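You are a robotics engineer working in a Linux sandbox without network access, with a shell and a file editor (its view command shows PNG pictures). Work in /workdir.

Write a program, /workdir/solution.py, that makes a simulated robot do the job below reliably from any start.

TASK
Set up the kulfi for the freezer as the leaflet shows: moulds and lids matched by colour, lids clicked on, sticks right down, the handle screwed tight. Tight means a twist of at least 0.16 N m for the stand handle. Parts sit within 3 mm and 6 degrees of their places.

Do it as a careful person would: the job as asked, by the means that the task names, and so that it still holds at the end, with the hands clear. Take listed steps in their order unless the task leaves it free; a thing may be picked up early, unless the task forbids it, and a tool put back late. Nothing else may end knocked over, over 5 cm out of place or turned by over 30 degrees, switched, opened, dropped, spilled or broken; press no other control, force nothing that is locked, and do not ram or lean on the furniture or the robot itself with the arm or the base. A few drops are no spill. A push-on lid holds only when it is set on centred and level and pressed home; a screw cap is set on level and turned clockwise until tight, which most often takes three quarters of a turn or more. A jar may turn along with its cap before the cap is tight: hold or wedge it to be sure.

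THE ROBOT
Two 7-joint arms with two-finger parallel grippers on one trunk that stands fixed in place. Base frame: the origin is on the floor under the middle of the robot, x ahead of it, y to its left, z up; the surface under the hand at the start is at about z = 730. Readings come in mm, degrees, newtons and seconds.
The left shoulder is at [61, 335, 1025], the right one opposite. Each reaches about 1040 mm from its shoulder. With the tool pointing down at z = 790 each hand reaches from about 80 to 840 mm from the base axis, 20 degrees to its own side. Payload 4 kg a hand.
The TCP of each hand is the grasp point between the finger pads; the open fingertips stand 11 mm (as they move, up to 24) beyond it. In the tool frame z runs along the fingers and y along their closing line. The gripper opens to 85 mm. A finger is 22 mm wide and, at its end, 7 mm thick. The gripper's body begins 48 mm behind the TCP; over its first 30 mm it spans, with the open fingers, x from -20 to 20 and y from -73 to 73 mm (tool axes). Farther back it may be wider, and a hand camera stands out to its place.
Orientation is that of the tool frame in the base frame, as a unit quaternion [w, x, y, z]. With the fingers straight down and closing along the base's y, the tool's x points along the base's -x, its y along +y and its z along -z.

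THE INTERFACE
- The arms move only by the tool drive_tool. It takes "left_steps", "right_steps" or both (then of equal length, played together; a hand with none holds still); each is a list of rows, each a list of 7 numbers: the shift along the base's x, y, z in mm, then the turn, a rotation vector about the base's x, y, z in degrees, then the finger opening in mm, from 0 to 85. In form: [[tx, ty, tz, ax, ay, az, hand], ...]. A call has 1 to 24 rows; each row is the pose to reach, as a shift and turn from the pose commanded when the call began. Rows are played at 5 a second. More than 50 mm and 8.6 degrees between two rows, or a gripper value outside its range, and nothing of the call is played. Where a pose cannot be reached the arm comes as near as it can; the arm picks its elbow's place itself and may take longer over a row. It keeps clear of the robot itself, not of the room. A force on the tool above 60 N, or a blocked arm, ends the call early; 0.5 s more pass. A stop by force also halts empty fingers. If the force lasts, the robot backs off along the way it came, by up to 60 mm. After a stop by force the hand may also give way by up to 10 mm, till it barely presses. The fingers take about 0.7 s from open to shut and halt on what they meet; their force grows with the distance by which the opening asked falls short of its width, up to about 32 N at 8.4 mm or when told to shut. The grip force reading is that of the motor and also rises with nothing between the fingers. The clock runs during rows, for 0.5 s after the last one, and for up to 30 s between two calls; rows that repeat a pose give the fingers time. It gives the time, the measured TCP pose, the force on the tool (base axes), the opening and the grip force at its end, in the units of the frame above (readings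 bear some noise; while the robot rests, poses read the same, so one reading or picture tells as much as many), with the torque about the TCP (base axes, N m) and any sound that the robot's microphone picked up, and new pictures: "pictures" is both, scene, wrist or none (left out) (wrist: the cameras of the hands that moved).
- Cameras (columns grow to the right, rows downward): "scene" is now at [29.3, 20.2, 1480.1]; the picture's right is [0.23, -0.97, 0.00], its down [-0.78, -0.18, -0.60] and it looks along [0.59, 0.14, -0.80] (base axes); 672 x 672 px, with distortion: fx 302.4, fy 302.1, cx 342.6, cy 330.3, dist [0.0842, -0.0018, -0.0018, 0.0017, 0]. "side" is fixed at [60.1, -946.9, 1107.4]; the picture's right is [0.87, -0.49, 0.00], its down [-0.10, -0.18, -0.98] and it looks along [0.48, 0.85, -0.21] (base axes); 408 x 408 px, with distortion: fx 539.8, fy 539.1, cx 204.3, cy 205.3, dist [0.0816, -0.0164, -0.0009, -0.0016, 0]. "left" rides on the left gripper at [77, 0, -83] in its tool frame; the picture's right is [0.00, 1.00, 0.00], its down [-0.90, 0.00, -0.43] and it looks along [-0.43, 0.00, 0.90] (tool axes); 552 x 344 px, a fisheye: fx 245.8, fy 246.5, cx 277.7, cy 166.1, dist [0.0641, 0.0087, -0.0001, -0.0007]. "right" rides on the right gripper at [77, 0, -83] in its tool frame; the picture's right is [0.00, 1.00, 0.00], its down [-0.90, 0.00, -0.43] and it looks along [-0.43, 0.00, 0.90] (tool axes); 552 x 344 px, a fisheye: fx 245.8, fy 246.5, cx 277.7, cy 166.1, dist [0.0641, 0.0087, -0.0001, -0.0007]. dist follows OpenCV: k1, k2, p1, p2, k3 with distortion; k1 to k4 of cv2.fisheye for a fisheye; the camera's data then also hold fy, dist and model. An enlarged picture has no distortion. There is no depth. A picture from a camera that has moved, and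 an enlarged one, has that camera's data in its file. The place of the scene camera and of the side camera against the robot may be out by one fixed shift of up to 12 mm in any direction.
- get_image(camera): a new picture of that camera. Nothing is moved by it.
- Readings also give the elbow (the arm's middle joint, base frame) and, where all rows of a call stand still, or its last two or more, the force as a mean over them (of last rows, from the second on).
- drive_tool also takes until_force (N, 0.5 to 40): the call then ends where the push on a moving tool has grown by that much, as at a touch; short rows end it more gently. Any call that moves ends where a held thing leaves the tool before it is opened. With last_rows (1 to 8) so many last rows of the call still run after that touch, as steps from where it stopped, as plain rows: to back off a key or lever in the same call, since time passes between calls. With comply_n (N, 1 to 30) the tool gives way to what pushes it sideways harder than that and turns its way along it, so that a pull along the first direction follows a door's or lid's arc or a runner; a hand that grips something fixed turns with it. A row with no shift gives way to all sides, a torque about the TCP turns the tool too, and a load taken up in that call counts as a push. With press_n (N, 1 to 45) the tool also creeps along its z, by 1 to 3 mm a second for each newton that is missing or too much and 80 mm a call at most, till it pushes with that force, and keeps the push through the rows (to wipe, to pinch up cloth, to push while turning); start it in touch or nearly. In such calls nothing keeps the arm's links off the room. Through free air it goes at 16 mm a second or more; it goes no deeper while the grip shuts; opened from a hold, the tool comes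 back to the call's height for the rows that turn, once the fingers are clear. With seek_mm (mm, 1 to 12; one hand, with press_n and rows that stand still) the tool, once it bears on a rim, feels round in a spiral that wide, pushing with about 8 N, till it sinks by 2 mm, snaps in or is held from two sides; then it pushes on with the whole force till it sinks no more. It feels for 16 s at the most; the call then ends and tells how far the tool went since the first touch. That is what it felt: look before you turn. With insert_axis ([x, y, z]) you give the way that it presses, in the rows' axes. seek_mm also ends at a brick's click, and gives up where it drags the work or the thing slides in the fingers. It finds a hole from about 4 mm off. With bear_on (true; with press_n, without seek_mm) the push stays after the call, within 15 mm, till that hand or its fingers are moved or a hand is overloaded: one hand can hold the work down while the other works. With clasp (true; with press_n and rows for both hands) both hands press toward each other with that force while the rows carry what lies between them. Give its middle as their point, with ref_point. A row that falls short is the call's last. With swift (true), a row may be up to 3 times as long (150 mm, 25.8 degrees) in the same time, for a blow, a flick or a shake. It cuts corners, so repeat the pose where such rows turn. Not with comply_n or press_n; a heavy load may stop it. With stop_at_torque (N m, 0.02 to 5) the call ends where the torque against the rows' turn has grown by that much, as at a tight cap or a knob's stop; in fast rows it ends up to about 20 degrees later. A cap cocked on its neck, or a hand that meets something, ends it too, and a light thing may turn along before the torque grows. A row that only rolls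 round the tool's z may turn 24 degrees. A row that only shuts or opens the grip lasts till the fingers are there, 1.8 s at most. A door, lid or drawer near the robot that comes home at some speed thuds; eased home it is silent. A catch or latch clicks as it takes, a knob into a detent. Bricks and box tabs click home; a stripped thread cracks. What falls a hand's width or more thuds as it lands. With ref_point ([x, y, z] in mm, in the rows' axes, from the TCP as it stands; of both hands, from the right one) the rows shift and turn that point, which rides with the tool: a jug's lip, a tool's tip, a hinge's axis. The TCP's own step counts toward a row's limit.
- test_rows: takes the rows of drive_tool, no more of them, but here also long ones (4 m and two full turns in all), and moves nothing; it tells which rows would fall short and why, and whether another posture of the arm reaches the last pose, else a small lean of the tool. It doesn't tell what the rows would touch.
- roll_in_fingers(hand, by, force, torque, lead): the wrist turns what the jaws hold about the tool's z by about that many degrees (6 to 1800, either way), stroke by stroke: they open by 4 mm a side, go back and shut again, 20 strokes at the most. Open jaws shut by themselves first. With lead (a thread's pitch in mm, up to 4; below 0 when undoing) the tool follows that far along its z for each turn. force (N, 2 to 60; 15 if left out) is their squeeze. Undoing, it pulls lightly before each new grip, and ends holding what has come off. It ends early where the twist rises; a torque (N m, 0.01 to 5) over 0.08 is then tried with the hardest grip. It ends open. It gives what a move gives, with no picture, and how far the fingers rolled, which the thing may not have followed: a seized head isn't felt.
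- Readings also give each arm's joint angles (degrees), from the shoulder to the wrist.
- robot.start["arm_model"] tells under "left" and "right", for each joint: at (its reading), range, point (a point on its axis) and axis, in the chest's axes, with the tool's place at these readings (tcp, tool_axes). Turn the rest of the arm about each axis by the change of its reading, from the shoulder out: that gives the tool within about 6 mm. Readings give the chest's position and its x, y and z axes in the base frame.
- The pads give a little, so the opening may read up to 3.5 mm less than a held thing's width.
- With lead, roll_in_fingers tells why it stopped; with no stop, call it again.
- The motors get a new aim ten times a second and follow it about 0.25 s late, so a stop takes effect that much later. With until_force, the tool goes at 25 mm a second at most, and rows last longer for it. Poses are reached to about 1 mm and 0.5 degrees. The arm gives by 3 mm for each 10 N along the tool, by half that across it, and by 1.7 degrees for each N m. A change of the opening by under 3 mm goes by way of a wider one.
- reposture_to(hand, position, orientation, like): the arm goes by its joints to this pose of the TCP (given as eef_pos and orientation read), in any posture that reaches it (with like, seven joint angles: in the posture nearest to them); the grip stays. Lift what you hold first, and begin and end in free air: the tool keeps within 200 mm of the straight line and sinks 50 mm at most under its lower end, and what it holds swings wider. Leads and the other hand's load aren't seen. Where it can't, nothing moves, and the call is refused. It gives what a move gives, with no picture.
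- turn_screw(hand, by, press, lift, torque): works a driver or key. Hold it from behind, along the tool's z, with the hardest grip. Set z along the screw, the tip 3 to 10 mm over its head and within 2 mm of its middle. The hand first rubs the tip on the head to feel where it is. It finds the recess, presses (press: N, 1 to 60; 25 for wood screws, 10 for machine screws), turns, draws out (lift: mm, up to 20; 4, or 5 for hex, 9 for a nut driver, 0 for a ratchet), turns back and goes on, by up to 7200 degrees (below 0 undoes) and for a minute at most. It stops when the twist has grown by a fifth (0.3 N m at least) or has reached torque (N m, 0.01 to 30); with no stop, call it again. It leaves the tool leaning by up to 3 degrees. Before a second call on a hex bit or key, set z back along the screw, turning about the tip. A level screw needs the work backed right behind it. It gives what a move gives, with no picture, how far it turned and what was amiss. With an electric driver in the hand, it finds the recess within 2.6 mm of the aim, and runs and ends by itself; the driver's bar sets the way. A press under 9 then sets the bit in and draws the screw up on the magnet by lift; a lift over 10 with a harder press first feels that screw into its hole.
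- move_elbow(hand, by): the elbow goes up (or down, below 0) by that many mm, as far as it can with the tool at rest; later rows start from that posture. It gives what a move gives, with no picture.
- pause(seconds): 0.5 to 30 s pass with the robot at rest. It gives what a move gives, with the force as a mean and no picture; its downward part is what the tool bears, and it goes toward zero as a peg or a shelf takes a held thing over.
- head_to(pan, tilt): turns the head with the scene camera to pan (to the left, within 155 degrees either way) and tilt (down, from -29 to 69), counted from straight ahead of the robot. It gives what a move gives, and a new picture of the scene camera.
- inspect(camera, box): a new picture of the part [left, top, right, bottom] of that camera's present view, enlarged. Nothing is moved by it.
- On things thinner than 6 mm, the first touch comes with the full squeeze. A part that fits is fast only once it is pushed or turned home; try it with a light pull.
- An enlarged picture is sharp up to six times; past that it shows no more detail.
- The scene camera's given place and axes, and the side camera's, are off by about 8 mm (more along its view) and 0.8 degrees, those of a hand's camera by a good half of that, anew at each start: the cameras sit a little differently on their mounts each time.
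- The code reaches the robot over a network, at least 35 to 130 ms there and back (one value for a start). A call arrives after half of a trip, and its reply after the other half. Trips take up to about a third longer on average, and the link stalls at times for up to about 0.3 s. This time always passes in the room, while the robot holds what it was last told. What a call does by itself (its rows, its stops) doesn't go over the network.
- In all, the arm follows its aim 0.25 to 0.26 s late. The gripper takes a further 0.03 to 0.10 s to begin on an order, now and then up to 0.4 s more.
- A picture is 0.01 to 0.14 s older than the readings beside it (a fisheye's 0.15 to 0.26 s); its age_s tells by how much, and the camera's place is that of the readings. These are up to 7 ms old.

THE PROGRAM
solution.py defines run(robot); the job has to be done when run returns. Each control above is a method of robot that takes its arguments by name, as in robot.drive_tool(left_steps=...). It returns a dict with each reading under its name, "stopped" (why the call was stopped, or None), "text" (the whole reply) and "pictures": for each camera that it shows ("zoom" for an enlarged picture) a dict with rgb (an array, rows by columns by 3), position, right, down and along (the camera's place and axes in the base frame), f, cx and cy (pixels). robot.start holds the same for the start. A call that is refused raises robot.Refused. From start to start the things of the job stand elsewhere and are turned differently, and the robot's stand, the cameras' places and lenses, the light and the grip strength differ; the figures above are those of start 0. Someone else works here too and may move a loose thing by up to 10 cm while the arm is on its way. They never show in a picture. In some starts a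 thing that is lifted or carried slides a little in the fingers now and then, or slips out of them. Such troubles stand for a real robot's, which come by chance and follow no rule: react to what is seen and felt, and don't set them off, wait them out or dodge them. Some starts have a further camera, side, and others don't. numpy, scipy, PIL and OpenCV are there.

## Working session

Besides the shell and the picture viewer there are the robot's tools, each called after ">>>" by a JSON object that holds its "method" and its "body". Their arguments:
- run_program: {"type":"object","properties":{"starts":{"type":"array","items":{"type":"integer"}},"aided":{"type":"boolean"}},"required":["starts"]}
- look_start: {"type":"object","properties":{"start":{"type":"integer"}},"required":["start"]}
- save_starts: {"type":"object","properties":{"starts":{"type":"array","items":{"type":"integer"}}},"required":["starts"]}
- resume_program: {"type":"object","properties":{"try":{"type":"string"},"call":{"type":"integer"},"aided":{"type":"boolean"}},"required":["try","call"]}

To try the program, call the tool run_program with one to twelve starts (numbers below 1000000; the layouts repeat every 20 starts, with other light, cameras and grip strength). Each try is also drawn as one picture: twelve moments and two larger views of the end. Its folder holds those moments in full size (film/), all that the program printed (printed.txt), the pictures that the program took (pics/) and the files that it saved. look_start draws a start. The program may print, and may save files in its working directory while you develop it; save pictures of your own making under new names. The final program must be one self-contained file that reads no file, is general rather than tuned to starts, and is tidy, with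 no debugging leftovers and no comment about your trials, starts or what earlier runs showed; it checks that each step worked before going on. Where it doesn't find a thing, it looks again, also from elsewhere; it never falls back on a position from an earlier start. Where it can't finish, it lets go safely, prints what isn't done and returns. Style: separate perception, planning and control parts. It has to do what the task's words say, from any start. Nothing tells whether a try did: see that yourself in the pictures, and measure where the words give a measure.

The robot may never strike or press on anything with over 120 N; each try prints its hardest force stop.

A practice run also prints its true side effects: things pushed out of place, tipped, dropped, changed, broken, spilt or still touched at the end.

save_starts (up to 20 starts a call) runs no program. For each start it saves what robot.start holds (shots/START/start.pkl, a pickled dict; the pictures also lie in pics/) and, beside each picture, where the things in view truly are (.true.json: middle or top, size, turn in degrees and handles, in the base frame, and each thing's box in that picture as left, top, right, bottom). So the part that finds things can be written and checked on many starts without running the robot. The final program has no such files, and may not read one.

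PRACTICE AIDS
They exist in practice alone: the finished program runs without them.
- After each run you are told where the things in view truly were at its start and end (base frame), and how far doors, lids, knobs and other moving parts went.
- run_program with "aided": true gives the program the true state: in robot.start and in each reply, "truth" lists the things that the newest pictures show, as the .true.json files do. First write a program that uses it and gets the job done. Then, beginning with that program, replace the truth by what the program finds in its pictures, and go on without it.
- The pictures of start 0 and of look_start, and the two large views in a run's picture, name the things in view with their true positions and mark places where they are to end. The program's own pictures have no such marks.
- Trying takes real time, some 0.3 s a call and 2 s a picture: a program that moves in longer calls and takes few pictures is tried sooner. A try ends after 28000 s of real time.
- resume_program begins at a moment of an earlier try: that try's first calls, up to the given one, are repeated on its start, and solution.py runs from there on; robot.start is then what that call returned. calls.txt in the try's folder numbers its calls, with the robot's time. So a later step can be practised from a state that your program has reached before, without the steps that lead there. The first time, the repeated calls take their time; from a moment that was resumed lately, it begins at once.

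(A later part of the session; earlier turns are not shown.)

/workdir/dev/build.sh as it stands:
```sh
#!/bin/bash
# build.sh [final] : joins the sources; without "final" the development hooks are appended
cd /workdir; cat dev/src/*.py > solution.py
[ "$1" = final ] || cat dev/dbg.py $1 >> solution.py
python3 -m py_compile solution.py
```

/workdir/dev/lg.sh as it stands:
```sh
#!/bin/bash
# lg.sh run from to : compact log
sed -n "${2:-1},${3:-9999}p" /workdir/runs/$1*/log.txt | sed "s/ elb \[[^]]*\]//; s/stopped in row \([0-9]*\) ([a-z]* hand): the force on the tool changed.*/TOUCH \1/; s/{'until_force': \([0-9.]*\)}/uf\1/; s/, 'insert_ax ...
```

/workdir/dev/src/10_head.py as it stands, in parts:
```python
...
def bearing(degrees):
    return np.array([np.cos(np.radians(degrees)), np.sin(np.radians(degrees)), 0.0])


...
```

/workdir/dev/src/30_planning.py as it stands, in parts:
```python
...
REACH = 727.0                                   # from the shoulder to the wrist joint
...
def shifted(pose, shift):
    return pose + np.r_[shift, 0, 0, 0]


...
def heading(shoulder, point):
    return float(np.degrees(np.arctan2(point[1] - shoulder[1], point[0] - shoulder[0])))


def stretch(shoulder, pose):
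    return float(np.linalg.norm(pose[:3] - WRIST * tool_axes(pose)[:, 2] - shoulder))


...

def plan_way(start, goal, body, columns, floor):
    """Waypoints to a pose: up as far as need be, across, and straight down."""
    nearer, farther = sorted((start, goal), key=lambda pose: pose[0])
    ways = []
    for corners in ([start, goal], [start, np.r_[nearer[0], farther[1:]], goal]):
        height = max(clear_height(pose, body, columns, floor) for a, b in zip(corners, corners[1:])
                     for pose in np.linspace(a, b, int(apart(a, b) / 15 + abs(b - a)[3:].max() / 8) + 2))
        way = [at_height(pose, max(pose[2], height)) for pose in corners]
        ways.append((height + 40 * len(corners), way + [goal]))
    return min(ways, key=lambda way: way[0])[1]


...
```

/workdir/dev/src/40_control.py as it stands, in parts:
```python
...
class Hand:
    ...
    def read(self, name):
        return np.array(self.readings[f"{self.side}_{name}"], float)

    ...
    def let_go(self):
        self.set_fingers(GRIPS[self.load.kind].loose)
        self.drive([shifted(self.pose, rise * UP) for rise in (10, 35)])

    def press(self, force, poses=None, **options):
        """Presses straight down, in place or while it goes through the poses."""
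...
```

```bash
cd /workdir/dev; cut -c1-260 ../runs/024_start28/log.txt | grep -v TRUTH | head -50; grep -c . ../runs/024_start27/log.txt; grep "TRUTH\|!!\|real" ../runs/024_start27/log.txt | cut -c1-200 | head -80
```

```text
   0.0 >> survey
   5.5  drive r 24  -> [ 478.8 -417.4 1061.8    7.     0.     0.1] miss [-0.1  0.3 -1.4] gap 85.0 F [-1.   0.4  0.4] Tz -0.04 elb [-3 16 12 84 -3 79 22]
   6.7  drive r 3  -> [ 481.7 -429.8 1061.5    0.    -0.     0. ] miss [-1.7 -0.2 -1.5] gap 85.0 F [ 0.2  0.  -0.2] Tz 0.01 elb [-3 17 13 83 -4 79 17]
  12.1  drive l 24  -> [ 599.9  473.8 1104.1   -7.    26.8    0. ] miss [-1.4 -1.9  0.7] gap 85.1 F [0.3 0.6 0.5] Tz -0.02 elb [-30  17 -12  81  -9  57  30]
  13.9  drive l 6  -> [ 600.5  480.8 1109.1   -0.3   28.1   -0. ] miss [-0.5 -0.8  0.9] gap 85.1 F [0.3 0.3 0.2] Tz 0.01 elb [-28  15 -10  83  -7  54  22]
  13.9 LOOK 1
  16.9  drive l 11  -> [ 629.8  333.4 1086.3    0.1    7.8    0.1] miss [ 0.2 -3.4  3.7] gap 85.1 F [-0.2 -0.2  1.3] Tz 0.0 elb [-4 30 -8 58  4 83 -2]
  16.9 LOOK 2
  19.8  drive l 11  -> [ 598.4  160.2 1110.2    0.2   28.2    0.1] miss [ 1.6 -0.2 -0.2] gap 85.1 F [ 0.4 -0.4  0.6] Tz -0.01 elb [ 17  16  -8  82  16  56 -31]
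  19.8 LOOK 3
  30.6  drive l 17  -> [717.3 262.7 973.9  63.    2.   -4.9] miss [-1.5  2.  -0.3] gap 85.1 F [-0.4 -0.5  0.5] Tz 0.01 elb [  6  49   2  44  -1  81 -67]
  30.6 LOOK 4
  34.7  drive l 17  -> [700.4 255.8 935.4  -7.1   9.8   0. ] miss [-0.4  0.2 -2. ] gap 85.1 F [-0.4 -0.2 -1. ] Tz -0.01 elb [  0  44 -14  62  11  64  -6]
  34.7 LOOK 5
  38.9  drive l 17  -> [713.  242.8 974.3 -77.    1.8   4.8] miss [ 0.4  0.7 -0.6] gap 85.1 F [ 0.2  0.3 -0.1] Tz 0.04 elb [ -1  51 -26  43  21  83  60]
  38.9 LOOK 6
  38.9    fit [1, 2, 3, 4, 5, 6] base(723.4,255.3,730.0 t0.0 s0.84) moved [-4.1  2.8  0. ] [0.84 0.98 0.99 0.98 0.99 0.98 0.99] [ 0.73  0.25  5.51 -0.21 -0.26 -0.04]
  45.4  drive l 13  -> [ 479.5  431.7 1060.1   -0.2   -0.1   -0.2] miss [ 0.5 -1.7 -0.1] gap 85.1 F [-0.8 -0.6  0.6] Tz 0.0 elb [-23  17 -13  83   4  79  10]
  48.7  drive r 13  -> [ 631.8 -249.3 1091.2    0.2    7.9   -0.1] miss [-1.8 -0.7 -1.2] gap 85.0 F [-0.4  0.9  0.2] Tz 0.02 elb [13 31  9 55 -4 85 -5]
  48.7 LOOK 7
  51.4  drive r 10  -> [ 597.1 -160.6 1109.6    0.3   27.9   -0.1] miss [2.9 0.6 0.4] gap 85.0 F [-0.2 -1.   0.5] Tz 0.02 elb [ 32  16  12  82   7  55 -23]
  51.4 LOOK 8
  54.5  drive r 11  -> [ 620.9  -28.3 1077.4    0.     8.3    0. ] miss [-0.9 -1.7  2.6] gap 85.0 F [ 0.3  0.2 -0.3] Tz -0.02 elb [ 33  43   8  37  -2  92 -27]
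  54.5 LOOK 9
  59.8  drive r 23  -> [646.1 200.7 949.6 113.9   9.8 -28.5] miss [ 0.8 -0.3 -0.4] gap 85.0 F [-0.4 -0.6 -0.4] Tz -0.01 elb [ 37  52 -12  50  14  47  62]
  59.8 LOOK 10
  62.6  drive r 24  -> [648.3 195.6 948.8  78.   10.2 -14.3] miss [12.1 -9.4  0.8] gap 85.0 F [-0.1  0.   0.1] Tz -0.02 elb [44 71 -2  3  8 89 33] right hand out of reach, approached as far as the arm can: row 8 (row 8: joint 4 at its end (1 is at the shoulder
  62.6 !! survey Trouble the right hand was stopped: out of reach
  62.6 Traceback (most recent call last):
  File "solution.py", line 1365, in run
    try: _run(robot)
         ~~~~^^^^^^^
  File "solution.py", line 1304, in run
    Job(robot).do_all()
    ~~~~~~~~~~~~~~~~~^^
  File "solution.py", line 1288, in do_all
    self.survey()
    ~~~~~~~~~~~^^
  File "solution.py", line 1356, in g
    try: r = f(self, *a, **k)
             ~^^^^^^^^^^^^^^^
  File "solution.py", line 1068, in survey
    self.calibrate(hand, views)
    ~~~~~~~~~~~~~~^^^^^^^^^^^^^
  File "solution.py", line 1083, in calibrate
    self.travel(hand, pose, rest=SETTLE)
    ~~~~~~~~~~~^^^^^^^^^^^^^^^^^^^^^^^^^
  File "solution.py", line 1041, in travel
    hand.go(*plan_way(hand.pose, goal, hand.body(), self.columns(), floor), **options)
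    ~~~~~~~^^^^^^^^^^^^^^^^^^^^^^^^^^^^^^^^^^^^^^^^^^^^^^^^^^^^^^^^^^^^^^^^^^^^^^^^^^^
639
   0.0    TRUTH call 1 stand(690,89,764 y-91 t0) green mould(719,351,774 y-136 t0) stick(550,-75,798 y-94 t2) orange mould(554,222,779 y-88 t0) stick(547,-111,798 y-94 t2) pink mould(566,479,774 y175 
 106.5    TRUTH call 34 green mould(719,351,810 y-135 t0)
 108.3    TRUTH call 35 green mould(647,165,903 y-153 t0)
 111.8    TRUTH call 37 green mould(691,152,847 y-153 t1)
 114.3    TRUTH call 38 green mould(690,152,834 y-153 t1)
 115.5    TRUTH call 39 green mould(690,152,779 y-153 t0)
 130.1    TRUTH call 46 pink mould(566,480,809 y175 t0)
 131.9    TRUTH call 47 pink mould(596,80,901 y133 t1)
 136.1    TRUTH call 49 pink mould(635,58,849 y133 t0)
 138.9    TRUTH call 50 pink mould(634,59,833 y133 t0)
 140.1    TRUTH call 51 pink mould(634,59,779 y133 t0)
 155.7    TRUTH call 58 pink mould(652,485,809 y33 t0)
 157.4    TRUTH call 59 pink mould(703,134,901 y1 t0)
 161.6    TRUTH call 61 pink mould(745,121,848 y1 t1)
 164.5    TRUTH call 62 pink mould(745,121,834 y1 t1)
 165.7    TRUTH call 63 pink mould(745,121,779 y1 t0)
 180.3    TRUTH call 70 green mould(552,300,814 y-88 t0)
 182.1    TRUTH call 71 green mould(648,47,902 y-100 t0)
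 185.9    TRUTH call 73 green mould(688,26,847 y-100 t0)
 188.6    TRUTH call 74 green mould(688,26,834 y-100 t0)
 190.9    TRUTH call 76 green mould(689,27,779 y-100 t0)
 206.0    TRUTH call 83 orange mould(726,240,808 y17 t0)
 207.8    TRUTH call 84 orange mould(607,89,903 y75 t0)
 211.9    TRUTH call 86 orange mould(637,121,849 y75 t0)
 214.6    TRUTH call 87 orange mould(636,120,834 y75 t0)
 215.8    TRUTH call 88 orange mould(636,121,779 y75 t0)
 234.9    TRUTH call 96 orange mould(554,223,814 y-88 t0)
 236.7    TRUTH call 97 orange mould(716,23,902 y-86 t0)
 240.3    TRUTH call 99 orange mould(744,58,850 y-86 t1)
 243.5    TRUTH call 100 orange mould(743,56,837 y-86 t1)
 244.7    TRUTH call 101 orange mould(745,56,779 y-86 t1)
 261.8    TRUTH call 108 green mould lid(637,-2,867 y-153 t0)
 265.6    TRUTH call 110 green mould lid(691,27,851 y-153 t2)
 268.3    TRUTH call 111 green mould lid(690,27,837 y-153 t2)
 269.5    TRUTH call 112 green mould lid(690,27,823 y-153 t0)
 284.9    TRUTH call 119 pink mould lid(575,55,866 y152 t0)
 288.6    TRUTH call 121 pink mould lid(635,58,851 y152 t3)
 291.7    TRUTH call 122 pink mould lid(635,60,837 y152 t3)
 292.9    TRUTH call 123 pink mould lid(634,59,823 y152 t0)
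 344.6    TRUTH call 149 green mould(691,154,779 y-154 t2)
 359.4    TRUTH call 156 orange mould lid(587,83,866 y25 t0)
 363.3    TRUTH call 158 orange mould lid(636,121,849 y25 t1)
 366.1    TRUTH call 159 orange mould lid(637,122,836 y25 t1)
 367.4    TRUTH call 160 orange mould lid(637,122,832 y25 t1)
 368.9    TRUTH call 161 orange mould lid(638,123,823 y25 t2)
 371.1    TRUTH call 162 orange mould lid(636,122,823 y25 t0)
 411.4    TRUTH call 181 stick(551,-76,833 y-94 t2)
 413.1    TRUTH call 182 stick(681,155,921 y-51 t0)
 416.8    TRUTH call 185 stick(689,153,913 y-51 t0)
 419.4    TRUTH call 186 stick(690,153,898 y-51 t0)
 421.6    TRUTH call 188 stick(691,153,822 y-51 t1)
 437.6    TRUTH call 195 stick(547,-112,833 y-95 t3)
 439.4    TRUTH call 196 stick(628,126,920 y-52 t0)
 443.1    TRUTH call 199 stick(636,122,913 y-52 t1)
 445.4    TRUTH call 200 stick(635,122,898 y-52 t1)
 447.6    TRUTH call 202 stick(636,122,900 y-52 t1)
 450.6    TRUTH call 205 stick(636,122,822 y-53 t1)
 465.7    TRUTH call 212 stick(546,-148,833 y-95 t3)
 467.5    TRUTH call 213 stick(680,31,920 y-56 t0)
 471.2    TRUTH call 216 stick(691,26,912 y-56 t1)
 473.8    TRUTH call 217 stick(691,26,898 y-56 t1)
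 476.0    TRUTH call 219 stick(689,27,822 y-56 t1)
 490.9    TRUTH call 226 stick(544,-184,832 y-95 t3) stick(541,-220,798 y-95 t3)
 492.7    TRUTH call 227 stick(736,123,922 y-45 t0)
 497.0    TRUTH call 230 stick(747,121,912 y-45 t0)
 499.5    TRUTH call 231 stick(746,121,898 y-45 t0)
 503.6    TRUTH call 235 stick(746,122,822 y-45 t0)
 518.8    TRUTH call 242 stick(541,-219,832 y-94 t3) stick(538,-252,797 y-94 t0)
 520.7    TRUTH call 243 stick(734,61,921 y-38 t0)
 524.8    TRUTH call 246 stick(746,57,912 y-38 t1)
 527.5    TRUTH call 247 stick(746,58,898 y-38 t1)
 528.7    TRUTH call 248 stick(746,56,899 y-37 t1)
 529.7    TRUTH call 249 stick(745,56,822 y-37 t1)
 547.8    TRUTH call 257 stick(537,-253,833 y-94 t0)
 549.7    TRUTH call 258 stick(631,56,921 y-70 t4)
 553.7    TRUTH call 261 stick(627,53,922 y-70 t1)
 557.0    TRUTH call 264 stick(634,60,914 y-70 t1)
 559.7    TRUTH call 265 stick(635,60,900 y-70 t1)
 561.9    TRUTH call 267 stick(634,59,822 y-70 t1)
 628.5    TRUTH call 296 pink mould(747,121,779 y1 t0)
```

```bash
cd /workdir/dev; n=$(grep -n "^ 292.9" ../runs/024_start27/log.txt | head -1 | cut -d: -f1); W=200 ./lg.sh 024_start27 $n $((n+75)) | grep -v "sight\|<<"
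```

```text
 292.9 drive r 3 uf4 -> [631.9 59.8 853.2 4.3 17.9 0.1] miss [-0.3 -0.6 -0.8] gap 47.9 F [-0.5 -0.1 0. ] Tz 0.0
 292.9 TRUTH call 123 pink mould lid(634,59,823 y152 t0)
 295.1 drive r 10 uf4 -> [631.2 58.7 838.3 4.3 17.6 0. ] miss [ 0.5 0.7 -10. ] gap 47.9 F [-1.4 -0.7 0.8] Tz -0.02 heard: snap TOUCH 8
 296.1 drive r 1 -> [631.2 58.9 838.6 4.3 17.6 0. ] miss [ 0. -0.2 -0.3] gap 54.6 F [ 0.1 -0.6 1.2] Tz 0.01
 297.1 drive r 2 -> [631.2 60.1 874.1 4.4 17.6 0. ] miss [ 0. -1.2 -0.5] gap 54.6 F [ 0.4 0.3 -0.8] Tz 0.03
 297.1 >> pick right orange lid(755.9,-161.7,730.6 t0.0 s0.94) [ 752.5 -162.5 756.4 14. 25. 0. ]
 303.6 drive r 15 -> [ 753.5 -160.7 800. 14.2 25. -0.2] miss [-1. -1.8 -2.4] gap 62.0 F [ 0. 0.6 -0.3] Tz 0.0
 303.6 LOOK 29
 303.6 fit [29] orange lid(755.2,-161.7,729.9 t0.0 s1.00) moved [-0.7 -0. -0.7] axis [0. 0.]
 306.5 drive r 6 uf6 -> [ 751.8 -162.2 755.1 14.2 24.9 -0.2] miss [ 0.1 -0.3 0.6] gap 62.0 F [-0.3 -0.6 0.2] Tz 0.01
 308.1 drive r 1 -> [ 751.8 -161.9 755.4 14.1 25.1 0.3] miss [ 0. -0.5 0.1] gap 47.5 F [-0.4 -0.5 0. ] Tz 0.01
 308.1 >> put_in right 4 [741.8 55.7 838.4 39.9 25. 0. ]
 311.8 drive r 15 -> [697.6 17. 885.4 40. 25.3 0.3] miss [-1.7 0.3 -1.9] gap 47.5 F [-0.9 -0.2 -0.6] Tz 0.02
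 311.8 LOOK 30
 311.8 fit [30] base(690.2,90.3,730.0 t0.0 s0.82) moved [-0.2 0.1 0. ] [0.82 0.71 0.9 0.91 0.9 0.92 0.99] 
 311.8 HELD 30 orange lid(700.1,20.0,860.3 t0.9 s1.00) foot off (tool) [ 0.5 -0.6 -0.2] turn [-0.1 0.7 -0. ]
 311.8 fit [30] filling(745.3,57.3,734.9 t0.0 s0.83) moved [ 1. 0.3 -0.1] axis [0. 0.]
 311.8 >> insert right orange lid(745.3,57.3,812.6 t0.0 s0.00) [741.8 55.7 838.4 39.9 25. 0. ]
 314.9 drive r 7 -> [743.2 54.2 866.5 39.9 24.8 0.2] miss [-0.1 0.4 -0.3] gap 47.5 F [-0.3 1. 1.5] Tz -0.01
 316.1 drive r 3 uf4 -> [743.8 54.3 851.5 40. 24.8 0.1] miss [-0.7 0.3 0.7] gap 47.5 F [ 0.9 0.6 -0.3] Tz 0.02
 317.1 drive r 2 -> [742.2 53.9 851.4 39.7 24.3 0.4] miss [0.5 0.8 1.1] gap 47.5 F [-0.3 0. -0.5] Tz -0.01
 318.1 drive r 2 -> [743.2 55. 852.3 39.7 24.3 0.4] miss [ 0. -0.1 0.5] gap 47.5 F [-0.2 -1.1 -0.3] Tz 0.0
 320.5 drive r 10 uf4 -> [742.8 54.4 838.5 39.8 24.7 0.3] miss [ 0.4 0.5 -9.4] gap 47.5 F [ 1.2 -0.3 0.2] Tz -0.02 heard: snap TOUCH 9
 321.5 drive r 1 -> [741.5 55.3 838.7 39.8 24.6 0.2] miss [ 1.3 -0.9 -0.2] gap 55.6 F [-0.2 -0.1 0.7] Tz 0.01
 322.6 drive r 2 -> [740.2 56.8 874.6 40. 24.2 -0.2] miss [ 1.3 -1.5 -0.9] gap 55.0 F [0.2 0.1 0.8] Tz -0.01
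 322.6 >> pick right green lid(823.0,-250.4,730.1 t0.0 s0.95) [ 819.5 -250.8 755.8 6.3 25. 0. ]
 328.8 drive r 17 -> [ 818.8 -250.3 797. 6.2 24.8 0. ] miss [ 0.7 -0.5 0.1] gap 62.5 F [ 0. -0.5 -0.8] Tz -0.03
 328.8 LOOK 31
 328.8 fit [31] green lid(822.3,-250.5,730.1 t0.0 s1.00) moved [-0.6 -0. -0. ] axis [0. 0.]
 331.4 drive r 6 uf6 -> [ 819. -249.9 754.7 6.2 24.8 0.2] miss [-0.1 -0.9 1.1] gap 62.5 F [-0.1 -0.1 0.6] Tz 0.02
 333.1 drive r 1 -> [ 819.1 -250.6 755.6 6.2 24.8 -0.1] miss [-0.2 0. -0.1] gap 47.1 F [-0.1 0.6 -0.2] Tz -0.01
 333.1 >> put_in right 0 [687.8 152.2 838.4 17.8 25. 0. ]
 337.8 drive r 20 -> [629.2 134.3 884.6 17.8 24.7 -0. ] miss [ 1.7 -0.4 -1.1] gap 47.1 F [0.7 0.2 0.1] Tz -0.01
 337.8 LOOK 32
 337.8 fit [32] base(690.4,89.8,730.0 t0.0 s0.79) moved [ 0.2 -0.5 0. ] [0.79 1. 0.91 0.73 0.99 0.86 0.98] 
 337.8 HELD 32 green lid(630.6,135.4,858.7 t1.0 s0.99) foot off (tool) [-1.6 -0.7 -0.3] turn [ 0. -0.9 0. ]
 337.8 fit [32] filling(690.0,153.5,735.0 t0.0 s0.93) moved [0.6 0.7 0. ] axis [0. 0.]
 337.8 >> insert right green lid(690.0,153.5,812.6 t0.0 s0.00) [687.8 152.2 838.4 17.8 25. 0. ]
 340.8 drive r 7 -> [689.7 150.7 866. 18. 25.5 0. ] miss [-1.5 1.5 1. ] gap 47.1 F [ 0.6 -0.9 0.1] Tz 0.0
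 341.9 drive r 3 uf4 -> [688.9 152.8 852.1 18.1 25.5 -0.1] miss [-0.7 -0.6 0.9] gap 47.1 F [ 0.5 -0.1 -0.7] Tz 0.02
 342.9 drive r 2 -> [688.3 152.6 853.4 18. 25.5 0. ] miss [-0.3 -0.6 -0. ] gap 47.1 F [ 0.2 -0.9 -0.2] Tz 0.01
 344.6 drive r 10 uf4 -> [688. 152.5 847.5 18.1 25.5 -0.1] miss [ 0.1 -0.3 -18. ] gap 47.1 F [0.3 0.2 0.5] Tz 0.01 TOUCH 5
 344.6 TRUTH call 149 green mould(691,154,779 y-154 t2)
 346.8 drive r 8 {'press_n': 15} -> [690.6 153.6 837.7 18. 26.3 0.1] miss [-2.6 -1.1 9.8] gap 47.1 F [-1.5 -2.9 14. ] Tz 0.02 heard: snap
 348.2 drive r 1 -> [690.5 153.7 837.5 18. 26.3 0.1] miss [-2.5 -1.2 -8.2] gap 55.0 F [ 0.1 0.2 -0.2] Tz 0.03
 349.4 drive r 2 -> [690.9 152.7 866.2 18.2 25.7 -0.3] miss [-0.4 1. 6.3] gap 55.0 F [ 0.4 0.3 -0.3] Tz 0.01
 349.4 >> pick right orange lid(623.4,-166.2,730.6 t0.0 s0.93) [ 622.2 -166.4 755.2 6.7 10. 0. ]
 355.1 drive r 17 -> [ 623. -168.1 793.6 6.6 9.3 -0.2] miss [-0.8 1.7 4. ] gap 61.8 F [ 0.2 -0.3 0.4] Tz -0.01
 355.1 LOOK 33
 355.1 fit [33] orange lid(623.0,-166.2,730.1 t0.0 s0.99) moved [-0.4 0. -0.4] axis [0. 0.]
 357.7 drive r 7 uf6 -> [ 622.1 -167. 752.9 6.5 9.8 -0.1] miss [-0.3 0.6 1.9] gap 61.8 F [0. 0.2 0.3] Tz 0.0
 359.4 drive r 1 -> [ 622.2 -166.9 753.2 6.6 9.9 0. ] miss [-0.3 0.4 1. ] gap 46.8 F [ 0.7 -0.1 0.6] Tz 0.01
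 359.4 >> put_in right 1 [635.4 121.4 837.3 38.5 10. 0. ]
 359.4 TRUTH call 156 orange mould lid(587,83,866 y25 t0)
 363.3 drive r 16 -> [586.5 82. 879.8 38.5 9.6 0.2] miss [2.2 2.2 1.3] gap 46.8 F [-0.8 0.5 -0.5] Tz 0.01
 363.3 LOOK 34
 363.3 fit [34] base(690.2,90.3,730.0 t0.0 s0.94) moved [-0.2 0.5 0. ] [0.94 0.73 0.77 0.94 0.88 0.85 0.8 ] 
 363.3 HELD 34 orange lid(586.8,83.5,856.6 t1.0 s0.99) foot off (tool) [ 0.4 -0.9 0.2] turn [-0.1 -0.8 -0. ]
 363.3 fit [34] filling(636.1,122.2,734.5 t0.0 s0.95) moved [-1. -0.3 -0.5] axis [0. 0.]
 363.3 >> insert right orange lid(636.1,122.2,812.6 t0.0 s0.00) [635.4 121.4 837.3 38.5 10. 0. ]
 363.3 TRUTH call 158 orange mould lid(636,121,849 y25 t1)
```

```bash
cd /workdir/dev; n=$(grep -n "^ 439.4" ../runs/024_start27/log.txt | head -1 | cut -d: -f1); W=200 ./lg.sh 024_start27 $n $((n+24)) | grep -v "sight\|<<"; echo; n=$(grep -n "^ 538\|^ 539\|^ 54[0-9]" ../runs/024_start27/log.txt | head -1 | cut -d: -f1); W=200 ./lg.sh 024_start27 $n $((n+22)) | grep -v "sight\|<<"; tail -12 ../runs/024_start27/log.txt | cut -c1-200
```

```text
 439.4 drive l 6 -> [ 547.7 -112.1 891.7 -62.5 10.1 -0. ] miss [0.3 0.1 0.4] gap 5.9 F [-0.4 0.4 -0.1] Tz -0.01
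 439.4 >> put_in left 1 [635.3 122.7 882.8 -20.2 10. 0. ]
 439.4 TRUTH call 196 stick(628,126,920 y-52 t0)
 443.1 drive l 15 -> [625.8 126.5 979.2 -19.9 12.5 -0.1] miss [-0.9 0. 0.2] gap 5.9 F [-0.3 0. 0.8] Tz 0.02
 443.1 LOOK 41
 443.1 fit [41] base(691.2,89.7,730.0 t0.0 s0.97) moved [0.2 0.1 0. ] [0.97 0.96 1. 0.97 1. 1. 0.97] 
 443.1 LOOK 42
 443.1 HELD 42 stick(628.4,126.1,857.8 t0.5 s0.43) foot off (tool) [ 0.8 -0.8 0.2] turn [0.4 0.4 0.1]
 443.1 fit [42] orange lid(636.0,122.2,812.5 t0.0 s0.97) moved [-1.1 0.1 -0.1] axis [0. 0.]
 443.1 >> insert left stick(636.0,122.2,760.0 t0.0 s0.00) [635.3 122.7 882.8 -20.2 10. 0. ]
 443.1 TRUTH call 199 stick(636,122,913 y-52 t1)
 445.4 drive l 5 -> [634.6 123.2 971.6 -20.3 12.1 -0.4] miss [-0.2 -0.4 -0.2] gap 5.9 F [-0.7 0.4 -0.7] Tz 0.02
 445.4 TRUTH call 200 stick(635,122,898 y-52 t1)
 446.6 drive l 3 uf4 -> [633.6 122.9 957.1 -20.3 12.1 -0.4] miss [ 0.8 -0.1 0.3] gap 5.9 F [-1.2 0. -0.4] Tz -0.03
 447.6 drive l 2 -> [634.9 123.4 957.1 -20.3 12.1 -0.4] miss [-0.1 -0.6 0.4] gap 5.9 F [ 0.2 -0.2 -0.5] Tz 0.03
 447.6 TRUTH call 202 stick(636,122,900 y-52 t1)
 448.6 drive l 2 -> [634.9 123.2 958.3 -20.3 12.2 -0.4] miss [-0.4 -0.6 -0.7] gap 5.9 F [ 0.1 -0.3 0.1] Tz 0.01
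 449.6 drive l 2 -> [634. 122. 957.1 -20.3 12.1 -0.4] miss [0.1 0.5 0.1] gap 5.9 F [ 0.2 -0.6 1.3] Tz 0.04
 450.6 drive l 2 -> [634.8 123.3 957.3 -20.3 12.1 -0.4] miss [-0.4 -0.3 0.1] gap 5.9 F [ 0.2 -0.4 -0.4] Tz -0.01
 450.6 TRUTH call 205 stick(636,122,822 y-53 t1)
 454.9 drive l 19 uf4 -> [635. 123.2 881.3 -20.3 12.1 -0.4] miss [-0.5 -0.1 -8.8] gap 5.9 F [-0.2 -0.7 0.9] Tz 0.03 TOUCH 19

 540.4 drive l 15 -> [ 477.8 432.2 1057.4 0.3 -0. -0.1] miss [ 2.2 -2.2 2.6] gap 16.1 F [ 0.3 -0.2 0.4] Tz 0.04
 540.4 >> pick right stick(535.2,-252.6,734.3 t2.4 s0.85) [ 536.3 -252.7 856.9 9.8 15. 0. ]
 543.6 drive r 13 -> [ 535.3 -255.5 906.5 10.1 15.1 -0.4] miss [1. 2.8 0.7] gap 21.5 F [-0.2 -0.2 0.9] Tz 0.0
 543.6 LOOK 52
 543.6 fit [52] stick(528.5,-254.4,734.3 t4.5 s0.98) moved [-6.7 -3.9 -0. ] axis [4.4 0.9]
 546.6 drive r 7 uf6 -> [ 535.7 -254.9 855.6 10.1 15. 0.1] miss [-1. 1.6 1.1] gap 21.5 F [ 0.8 1. -0.7] Tz 0.02
 547.8 drive r 1 -> [ 535.7 -254.8 855.6 10. 15. 0.2] miss [-0.7 1. 0.7] gap 5.6 F [1.2 0.5 0.5] Tz -0.02
 547.8 TRUTH call 257 stick(537,-253,833 y-94 t0)
 549.7 drive r 6 -> [ 534.4 -253.5 891.2 10.1 15. 0.1] miss [ 0.6 -0.3 0.1] gap 5.6 F [-0.2 0.1 -0.7] Tz -0.01
 549.7 >> put_in right 2 [633.7 57.7 882.7 34.5 15. 0. ]
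 549.7 TRUTH call 258 stick(631,56,921 y-70 t4)
 553.7 drive r 17 -> [625.4 51.4 978.4 34.4 19.5 0.2] miss [-0.7 0.1 1. ] gap 5.6 F [-0.5 0.1 -0.5] Tz 0.02
 553.7 LOOK 53
 553.7 fit [53] base(690.4,90.3,730.0 t0.0 s0.97) moved [-0.5 0.4 0. ] [0.97 0.93 0.98 0.93 0.98 0.99 0.96] 
 553.7 LOOK 54
 553.7 HELD 54 stick(635.0,59.0,857.4 t5.0 s0.83) foot off (tool) [ 9.4 -0.4 2.9] turn [0.2 5. 0.1]
 553.7 fit [54] pink lid(634.0,59.5,812.3 t0.0 s0.96) moved [-1.3 -0.2 -0.3] axis [0. 0.]
 553.7 TRUTH call 261 stick(627,53,922 y-70 t1)
 557.0 drive r 8 -> [625.2 52.5 979.8 34.6 14.4 -0.3] miss [-0.4 0. -0.2] gap 5.6 F [-0.3 -0.4 0.3] Tz 0.02
 557.0 LOOK 55
 557.0 fit [55] base(690.3,90.3,730.0 t0.0 s0.99) moved [-0.1 -0. 0. ] [0.99 0.97 0.98 0.98 1. 1. 0.95] 
 693.8  drive l 4 {'press_n': 9.0, 'insert_axis': [0, 0, -1]} -> [689.4  89.9 903.1 -14.2  10.4  -0.3] miss [ 3.5  1.6 -5.3] gap 31.6 F [-3.1  0.5  7.7] Tz 0.27 elb [ 36  52  37  59 -31  67  10]
 693.8    TRUTH call 319 stand(692,89,764 y-91 t0) stick(747,120,822 y-45 t0)
 695.2  drive l 4 {'press_n': 9.0, 'insert_axis': [0, 0, -1]} -> [689.4  89.9 903.1 -16.8  10.4  -0.3] miss [ 3.6  1.5 -4.6] gap 31.6 F [-2.8  0.4  9.7] Tz 0.31 elb [ 36  51  36  59 -31  66  13]
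 696.5  drive l 4 {'press_n': 9.0, 'insert_axis': [0, 0, -1]} -> [689.5  90.  903.1 -19.3  10.4  -0.3] miss [ 3.7  1.4 -5.8] gap 31.6 F [-2.5  0.2  8.7] Tz 0.28 elb [ 35  51  35  59 -31  66  15]
 697.9  drive l 4 {'press_n': 9.0, 'insert_axis': [0, 0, -1]} -> [689.7  90.  903.1 -21.4  10.5  -0.4] miss [ 3.6  1.3 -5.2] gap 31.6 F [-2.9  1.1  8.4] Tz 0.37 elb [ 35  51  35  59 -31  66  17]
 697.9 << tighten 
 697.9 << screw 
 699.4  drive l 1  -> [689.6  90.1 903.1 -21.3  10.5  -0.4] miss [ 3.7  1.2 -5. ] gap 43.7 F [-0.6  0.3  0.6] Tz -0.02 elb [ 35  51  35  59 -31  66  17]
 700.4  drive l 2  -> [686.1  88.2 935.9 -22.2  10.4  -0.3] miss [3.5 1.9 2.2] gap 43.7 F [-1.5  0.6 -0.7] Tz 0.0 elb [ 35  49  35  56 -29  70  16]
 700.4 << put_in 
 703.8  drive l 14  -> [ 478.4  430.1 1060.5   -0.5   -0.1   -0.3] miss [ 1.6 -0.1 -0.5] gap 43.7 F [-0.3  0.1 -0.7] Tz -0.06 elb [ 19  20  48  84 -15  81  29]
 703.8 real 1117.2672836780548
```

```bash
cd /workdir/dev; cat > sub.py <<'E'
def sub(p,pairs):
    s=open(p).read()
    for a,b in pairs:
        assert s.count(a)==1,(p,a,s.count(a))
        s=s.replace(a,b)
    open(p,'w').write(s)
E
python3 - <<'E'
from sub import sub
sub('src/30_planning.py',[
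('def plan_way(start, goal, body, columns, floor):','''def drawn_in(shoulder, start, goal):
    """A waypoint between two poses, if the arm is too short for the straight line."""
    excess = max(stretch(shoulder, pose) for pose in np.linspace(start, goal, 9)[2:-2]) - REACH
    middle = (start + goal) / 2
    return [shifted(middle, -(1.5 * excess + 5) * bearing(heading(shoulder, middle)))] * int(excess > 3)


def plan_way(shoulder, start, goal, body, columns, floor):'''),
('''    return min(ways, key=lambda way: way[0])[1]
''','''    way = min(ways, key=lambda way: way[0])[1]
    return way[:1] + [pose for a, b in zip(way, way[1:]) for pose in (*drawn_in(shoulder, a, b), b)]
'''),
])
sub('src/50_job.py',[('plan_way(hand.pose,','plan_way(hand.shoulder, hand.pose,')])
sub('src/40_control.py',[('''for rise in (10, 35)])
''','''for rise in (10, 35)])
        self.aim = self.pose
''')])
E
./build.sh
```

```text
(no output)
```

>>> {"method": "run_program", "body": {"starts": [28,29,30,31], "aided": true}}

```text
start 28: the program ran to its end; ended at 540 s after 217 calls; force stops 0; side effects: none; picture: runs/025_start28/film.png
truly, at the start (base frame, mm): kulfi stand middle [723.0, 255.0, 764.0], turned 93.0 degrees; green kulfi mould middle [755.0, 464.0, 774.0], turned 172.0 degrees; kulfi stick middle [538.0, 77.0, 798.0], turned -84.0 degrees; orange kulfi mould middle [560.0, 390.0, 779.0], turned -90.0 degrees; kulfi stick middle [542.0, 41.0, 798.0], turned -84.0 degrees; pink kulfi mould middle [583.0, 627.0, 774.0], turned 158.0 degrees; kulfi stick middle [546.0, 5.0, 798.0], turned -84.0 degrees; green kulfi mould middle [560.0, 468.0, 779.0], turned -90.0 degrees; kulfi stick middle [550.0, -30.0, 798.0], turned -84.0 degrees;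 orange kulfi mould middle [650.0, 390.0, 779.0], turned -90.0 degrees; kulfi stick middle [554.0, -66.0, 798.0], turned -84.0 degrees; pink kulfi mould middle [669.0, 583.0, 774.0], turned -22.0 degrees; kulfi stick middle [558.0, -102.0, 798.0], turned -84.0 degrees; green mould lid middle [675.0, -98.0, 739.0], turned -133.0 degrees; orange mould lid middle [647.0, 10.0, 739.0], turned -170.0 degrees; pink mould lid middle [743.0, 77.0, 739.0], turned 113.0 degrees
truly, at the end (base frame, mm): kulfi stand middle [722.0, 255.0, 764.0], turned 94.0 degrees; green kulfi mould middle [717.0, 318.0, 779.0], turned 161.0 degrees; kulfi stick middle [538.0, 77.0, 798.0], turned -84.0 degrees; orange kulfi mould middle [665.0, 283.0, 779.0], turned -102.0 degrees; kulfi stick middle [542.0, 41.0, 798.0], turned -84.0 degrees; pink kulfi mould middle [671.0, 221.0, 779.0], turned 78.0 degrees; kulfi stick middle [546.0, 5.0, 798.0], turned -84.0 degrees; green kulfi mould middle [728.0, 193.0, 779.0], turned -117.0 degrees; kulfi stick middle [550.0, -30.0, 798.0], turned -84.0 degrees; orange kulfi mould middle [779.0, 226.0, 779.0], turned -44.0 degrees; kulfi stick middle [554.0, -66.0, 798.0], turned -84.0 degrees; pink kulfi mould middle [774.0, 290.0, 779.0], turned -48.0 degrees; kulfi stick middle [558.0, -102.0, 798.0], turned -84.0 degrees; green mould lid middle [675.0, -98.0, 739.0], turned -133.0 degrees; orange mould lid middle [643.0, -36.0, 739.0], turned -170.0 degrees; pink mould lid middle [774.0, 290.0, 823.0], turned 130.0 degrees
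the orange lid is no longer where it was seen
the place for the pink lid cannot be made out
the place for the pink lid cannot be made out
n
    Job(robot).do_all()
    ~~~~~~~~~~~~~~~~~^^
  File "solution.py", line 1307, in do_all
    raise Trouble("gave up")
<run_path>.Trouble: gave up

start 29: the program ran to its end; ended at 671 s after 309 calls; force stops 0; side effects: none; picture: runs/025_start29/film.png
truly, at the start (base frame, mm): kulfi stand middle [690.0, 240.0, 764.0], turned -90.0 degrees; green kulfi mould middle [650.0, 468.0, 779.0], turned -90.0 degrees; kulfi stick middle [585.0, 71.0, 798.0], turned -93.0 degrees; orange kulfi mould middle [554.0, 285.0, 774.0], turned 29.0 degrees; kulfi stick middle [583.0, 35.0, 798.0], turned -93.0 degrees; pink kulfi mould middle [625.0, 623.0, 774.0], turned -9.0 degrees; kulfi stick middle [581.0, -1.0, 798.0], turned -93.0 degrees; green kulfi mould middle [560.0, 468.0, 779.0], turned -90.0 degrees; kulfi stick middle [580.0, -37.0, 798.0], turned -93.0 degrees; orange kulfi mould middle [650.0, 390.0, 779.0], turned -90.0 degrees; kulfi stick middle [578.0, -73.0, 798.0], turned -93.0 degrees; pink kulfi mould middle [741.0, 427.0, 774.0], turned -114.0 degrees; kulfi stick middle [576.0, -109.0, 798.0], turned -93.0 degrees; green mould lid middle [654.0, -93.0, 739.0], turned -109.0 degrees; orange mould lid middle [670.0, 12.0, 739.0], turned -66.0 degrees; pink mould lid middle [757.0, 78.0, 739.0], turned 16.0 degrees
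truly, at the end (base frame, mm): kulfi stand middle [691.0, 240.0, 764.0], turned -90.0 degrees; green kulfi mould middle [692.0, 304.0, 779.0], turned -106.0 degrees; kulfi stick middle [692.0, 303.0, 822.0], turned -40.0 degrees; orange kulfi mould middle [636.0, 272.0, 779.0], turned 35.0 degrees; kulfi stick middle [636.0, 272.0, 822.0], turned -70.0 degrees; pink kulfi mould middle [745.0, 272.0, 779.0], turned -82.0 degrees; kulfi stick middle [692.0, 177.0, 822.0], turned -24.0 degrees; green kulfi mould middle [692.0, 176.0, 779.0], turned -120.0 degrees; kulfi stick middle [744.0, 271.0, 822.0], turned -63.0 degrees; orange kulfi mould middle [745.0, 208.0, 779.0], turned -107.0 degrees; kulfi stick middle [635.0, 208.0, 822.0], turned -35.0 degrees; pink kulfi mould middle [636.0, 209.0, 779.0], turned -174.0 degrees; kulfi stick middle [745.0, 208.0, 822.0], turned -62.0 degrees; green mould lid middle [692.0, 176.0, 823.0], turned -90.0 degrees; orange mould lid middle [745.0, 208.0, 823.0], turned -70.0 degrees; pink mould lid middle [745.0, 272.0, 823.0], turned 49.0 degrees

start 30: the program ran to its end; ended at 864 s after 378 calls; force stops 0; side effects: none; picture: runs/025_start30/film.png
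truly, at the start (base frame, mm): kulfi stand middle [720.0, 148.0, 764.0], turned -97.0 degrees; green kulfi mould middle [681.0, 415.0, 774.0], turned 65.0 degrees; kulfi stick middle [558.0, -33.0, 798.0], turned -81.0 degrees; orange kulfi mould middle [511.0, 298.0, 774.0], turned 91.0 degrees; kulfi stick middle [563.0, -68.0, 798.0], turned -81.0 degrees; pink kulfi mould middle [554.0, 531.0, 774.0], turned 74.0 degrees; kulfi stick middle [569.0, -104.0, 798.0], turned -81.0 degrees; green kulfi mould middle [513.0, 394.0, 774.0], turned 71.0 degrees; kulfi stick middle [574.0, -139.0, 798.0], turned -81.0 degrees; orange kulfi mould middle [729.0, 324.0, 774.0], turned -86.0 degrees; kulfi stick middle [580.0, -175.0, 798.0], turned -81.0 degrees; pink kulfi mould middle [759.0, 509.0, 774.0], turned 0.0 degrees; kulfi stick middle [585.0, -211.0, 798.0], turned -81.0 degrees; green mould lid middle [682.0, -234.0, 739.0], turned 48.0 degrees; orange mould lid middle [666.0, -116.0, 739.0], turned -158.0 degrees; pink mould lid middle [747.0, -10.0, 739.0], turned -130.0 degrees
truly, at the end (base frame, mm): kulfi stand middle [722.0, 147.0, 764.0], turned -98.0 degrees; green kulfi mould middle [730.0, 209.0, 779.0], turned 46.0 degrees; kulfi stick middle [670.0, 185.0, 822.0], turned -14.0 degrees; orange kulfi mould middle [771.0, 108.0, 779.0], turned 78.0 degrees; kulfi stick middle [729.0, 209.0, 822.0], turned -44.0 degrees; pink kulfi mould middle [779.0, 171.0, 779.0], turned 39.0 degrees; kulfi stick middle [713.0, 84.0, 822.0], turned -51.0 degrees; green kulfi mould middle [714.0, 84.0, 779.0], turned 46.0 degrees; kulfi stick middle [779.0, 170.0, 822.0], turned -26.0 degrees; orange kulfi mould middle [671.0, 185.0, 779.0], turned -99.0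 degrees; kulfi stick middle [770.0, 107.0, 822.0], turned -44.0 degrees; pink kulfi mould middle [663.0, 123.0, 779.0], turned -71.0 degrees; kulfi stick middle [663.0, 123.0, 822.0], turned -56.0 degrees; green mould lid middle [730.0, 209.0, 823.0], turned 109.0 degrees; orange mould lid middle [771.0, 108.0, 823.0], turned -170.0 degrees; pink mould lid middle [663.0, 123.0, 823.0], turned -105.0 degrees
the stick does not go into its place

start 31: the program ran to its end; ended at 377 s after 142 calls; force stops 0; side effects: none; picture: runs/025_start31/film.png
truly, at the start (base frame, mm): kulfi stand middle [715.0, 136.0, 764.0], turned -99.0 degrees; green kulfi mould middle [761.0, 325.0, 774.0], turned -143.0 degrees; kulfi stick middle [551.0, -15.0, 798.0], turned -84.0 degrees; orange kulfi mould middle [529.0, 289.0, 779.0], turned -92.0 degrees; kulfi stick middle [554.0, -51.0, 798.0], turned -84.0 degrees; pink kulfi mould middle [534.0, 445.0, 779.0], turned -92.0 degrees; kulfi stick middle [558.0, -87.0, 798.0], turned -84.0 degrees; green kulfi mould middle [531.0, 367.0, 779.0], turned -92.0 degrees; kulfi stick middle [562.0, -123.0, 798.0], turned -84.0 degrees; orange kulfi mould middle [619.0, 286.0, 779.0], turned -92.0 degrees; kulfi stick middle [566.0, -158.0, 798.0], turned -84.0 degrees; pink kulfi mould middle [710.0, 419.0, 774.0], turned 122.0 degrees; kulfi stick middle [570.0, -194.0, 798.0], turned -84.0 degrees; green mould lid middle [679.0, -185.0, 739.0], turned -100.0 degrees; orange mould lid middle [659.0, -89.0, 739.0], turned 174.0 degrees; pink mould lid middle [774.0, -18.0, 739.0], turned 167.0 degrees
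truly, at the end (base frame, mm): kulfi stand middle [715.0, 136.0, 764.0], turned -99.0 degrees; green kulfi mould middle [725.0, 198.0, 779.0], turned -154.0 degrees; kulfi stick middle [551.0, -15.0, 798.0], turned -84.0 degrees; orange kulfi mould middle [763.0, 96.0, 779.0], turned -114.0 degrees; kulfi stick middle [554.0, -51.0, 798.0], turned -84.0 degrees; pink kulfi mould middle [775.0, 158.0, 779.0], turned -119.0 degrees; kulfi stick middle [558.0, -87.0, 798.0], turned -84.0 degrees; green kulfi mould middle [704.0, 75.0, 779.0], turned -152.0 degrees; kulfi stick middle [562.0, -123.0, 798.0], turned -84.0 degrees; orange kulfi mould middle [666.0, 176.0, 779.0], turned -101.0 degrees; kulfi stick middle [566.0, -158.0, 798.0], turned -84.0 degrees; pink kulfi mould middle [708.0, 383.0, 747.0], turned 150.0 degrees; kulfi stick middle [570.0, -194.0, 798.0], turned -84.0 degrees; green mould lid middle [679.0, -185.0, 739.0], turned -100.0 degrees; orange mould lid middle [659.0, -89.0, 739.0], turned 174.0 degrees; pink mould lid middle [774.0, -18.0, 739.0], turned 167.0 degrees
the pink mould slipped out of the left hand
no mould is in sight and in reach
no mould is in sight and in reach
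n
    Job(robot).do_all()
    ~~~~~~~~~~~~~~~~~^^
  File "solution.py", line 1307, in do_all
    raise Trouble("gave up")
<run_path>.Trouble: gave up
```

```bash
cd /workdir/dev; n=$(grep -n "!!" ../runs/025_start31/log.txt | head -1 | cut -d: -f1); W=220 ./lg.sh 025_start31 $((n-16)) $((n+14)); grep "TRUTH" ../runs/025_start31/log.txt | tail -3 | cut -c1-200
```

```text
 148.8 drive l 1 -> [663.5 177.4 825. -14.6 15.2 1. ] miss [-0.1 -0.2 0. ] gap 50.6 F [-0.9 -0.2 -0.5] Tz 0.05
 149.8 drive l 2 -> [662.1 177.7 859.9 -14.9 14.9 1.5] miss [ 1.4 -0.3 0.1] gap 50.6 F [ 0.7 -0.1 0.3] Tz -0.05
 149.8 << put_in 
 149.8 >> pick left pink mould(708.6,419.7,730.0 t0.0 s0.89) [707.6 419.6 819.9 7.4 15. 0. ]
 154.2 drive l 13 -> [710.3 418.1 865.1 7.2 15.1 0.1] miss [-2.7 1.5 0.9] gap 58.1 F [0.2 0.5 0.4] Tz 0.02
 154.2 LOOK 17
 154.2 fit [17] pink mould(709.0,420.0,729.1 t0.0 s0.72) moved [ 0.3 0.2 -0.9] axis [0. 0.]
 157.1 drive l 7 uf6 -> [709.5 419.6 818.4 7.2 15.1 0.1] miss [-1.5 0.2 0.6] gap 58.1 F [ 0.4 -0.2 0. ] Tz 0.04
 158.6 drive l 1 -> [709.4 419.7 818.4 7.6 15.1 -0.3] miss [-1. 0.1 0.4] gap 40.4 F [ 0.5 -1.4 -0.9] Tz 0.0
 158.6 TRUTH call 58 pink mould(709,419,810 y122 t1)
 160.6 drive l 6 -> [709.5 420. 853.9 7.6 15.1 -0.3] miss [-1.1 -0.2 -0.1] gap 40.4 F [-0.8 -0.2 -0.3] Tz 0.01
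 160.6 << pick 
 160.6 >> put_in left 5 [772.8 160.1 824.9 -13.8 15. 0. ]
 160.6 >> sight left 5 [772.8 160.1 824.9 -13.8 15. 0. ]
 160.6 TRUTH call 59 pink mould(708,383,747 y150 t85)
 162.5 drive l 15 -> [715.9 373.1 962.6 3.6 15.3 -1.2] miss [ 14.5 -202.6 -15.3] gap 0.0 F [-0.3 -3.7 -0.7] Tz 0.1 stopped in row 7 (left hand): the held thing left the tool
 162.5 !! sight Slipped the pink mould slipped out of the left hand
 162.5 !! put_in Slipped the pink mould slipped out of the left hand
 162.5 >> recover
 163.5 drive l 1 -> [715.4 376. 963.7 3.9 15.1 -0.8] miss [ 0.5 -2.9 -1.1] gap 12.0 F [0.6 0.5 0.5] Tz 0.01
 164.4 drive l 1 -> [715.1 379.1 964.8 4.3 15.2 -0.2] miss [ 0.3 -3.1 -1.1] gap 12.0 F [ 0.1 -0.8 -0.1] Tz 0.0
 164.4 >> survey
 167.4 drive l 12 -> [ 598.8 481.5 1109.8 0.1 27.9 0.2] miss [ 1.2 -1.5 0.2] gap 85.0 F [ 0. 0.7 -1.2] Tz 0.0
 167.4 LOOK 18
 170.4 drive l 11 -> [ 628.4 332.2 1088.1 0.2 8. 0.4] miss [ 1.6 -2.2 1.9] gap 85.0 F [-0.3 0.2 -0.2] Tz -0.01
 170.4 LOOK 19
 173.4 drive l 11 -> [ 601.1 160.9 1109.9 0.2 28. 0.1] miss [-1.1 -0.9 0.1] gap 85.0 F [0.7 0. 0. ] Tz 0.01
 173.4 LOOK 20
 176.3 drive l 11 -> [ 481.9 430.7 1059.5 0. -0. 0.2] miss [-1.9 -0.7 0.5] gap 85.0 F [ 0.2 1.3 -0.5] Tz 0.02
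 179.6 drive r 13 -> [ 628.3 -247.8 1089.4 0. 7.8 -0.1] miss [ 1.7 -2.2 0.6] gap 85.2 F [ 1. -1. -0.5] Tz -0.02
 179.6 LOOK 21
 286.4    TRUTH call 108 orange mould(764,96,851 y-114 t1)
 289.4    TRUTH call 109 orange mould(763,96,836 y-114 t1)
 290.6    TRUTH call 110 orange mould(764,96,779 y-114 t1)
```

```bash
cd /workdir/dev; n=$(grep -n "!!" ../runs/025_start28/log.txt | head -1 | cut -d: -f1); W=200 ./lg.sh 025_start28 $((n-22)) $((n+3)); grep -n "!!" ../runs/025_start28/log.txt;  grep -n "!!" ../runs/025_start30/log.txt
```

```text
 266.5 fit [25] base(723.2,255.3,730.0 t0.0 s0.91) moved [ 0.3 -0.2 0. ] [0.91 0.85 0.16 0.95 0.82 0.93 0.8 ] 
 266.5 HELD 25 pink lid(717.6,293.7,858.1 t1.8 s0.99) foot off (tool) [ 0.5 -0.8 0.3] turn [ 0.2 -1.8 0.1]
 266.5 fit [25] filling(775.1,290.5,734.9 t0.0 s0.99) moved [ 0.5 0.2 -0.1] axis [0. 0.]
 266.5 << sight 
 266.5 >> insert left pink lid(775.1,290.5,812.6 t0.0 s0.00) [773.3 290.6 837.8 -3.6 15. 0. ]
 266.5 TRUTH call 109 pink mould lid(776,290,851 y130 t2)
 269.1 drive l 7 -> [772.7 290.1 866.9 -3.4 16.6 -0.2] miss [-1.5 -0.1 -0.3] gap 47.6 F [-0.1 0.2 0.7] Tz -0.01
 269.1 TRUTH call 110 pink mould lid(773,290,836 y130 t2)
 270.3 drive l 3 uf4 -> [769.9 290.1 852.3 -3.4 16.6 -0.3] miss [ 1.3 -0.1 0.3] gap 47.6 F [-0.3 0.4 -0.6] Tz 0.01
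 271.3 drive l 2 -> [770. 290.1 852.6 -3.4 16.6 -0.2] miss [ 1.7 -0.2 0.1] gap 47.6 F [ 0. -0.1 -0.4] Tz -0.01
 272.4 drive l 2 -> [770.9 290.1 852.4 -3.4 16.6 -0.3] miss [ 1.2 -0.2 0.3] gap 47.6 F [ 0. 0. -0.6] Tz -0.03
 272.4 TRUTH call 113 pink mould lid(775,290,823 y130 t1)
 274.7 drive l 10 uf4 -> [772.2 289.9 839.1 -3.4 16.6 -0.3] miss [-0.5 0.1 -9.8] gap 47.6 F [ 0.3 0.3 -0.1] Tz -0.02 heard: snap TOUCH 9
 274.7 << insert 
 275.7 drive l 1 -> [772.7 289.9 839.2 -3.4 16.6 -0.3] miss [-0.5 0. -0.1] gap 55.5 F [-0.5 -0.7 0.4] Tz 0.03
 276.7 drive l 2 -> [772.6 288. 873. -3.4 16.6 -0.2] miss [0.1 1.9 1.2] gap 55.5 F [ 0.2 -0.2 -0.3] Tz 0.0
 276.7 << put_in 
 276.7 >> pick left orange lid(647.4,10.9,730.6 t0.0 s0.95) [645.7 11.8 755.8 -28.8 15. 0. ]
 276.7 TRUTH call 116 orange mould lid(643,-36,739 y-170 t0)
 284.1 drive l 16 -> [641.4 13.7 800.5 -28.8 15.1 -0.2] miss [ 4.3 -1.9 -2.9] gap 62.5 F [-0.3 0.5 -0.2] Tz 0.02
 284.1 LOOK 26
 284.1 fit [26] orange lid(647.4,13.9,730.6 t0.0 s0.00) moved [0. 0. 0.] axis [0. 0.]
 284.1 !! pick Trouble the orange lid is no longer where it was seen
 284.1 >> recover
 285.5 drive l 3 -> [638.7 17.8 918.3 -28.8 15.1 -0.2] miss [ 2.7 -4.1 -0.3] gap 62.5 F [0.2 0.6 0.5] Tz -0.01
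 285.5 >> survey
239: 284.1 !! pick Trouble the orange lid is no longer where it was seen
319: 390.2 !! sight Trouble the place for the pink lid cannot be made out
320: 390.2 !! put_in Trouble the place for the pink lid cannot be made out
406: 507.3 !! sight Trouble the place for the pink lid cannot be made out
407: 507.3 !! put_in Trouble the place for the pink lid cannot be made out
439: 482.4 !! put_in Trouble the stick does not go into its place
```

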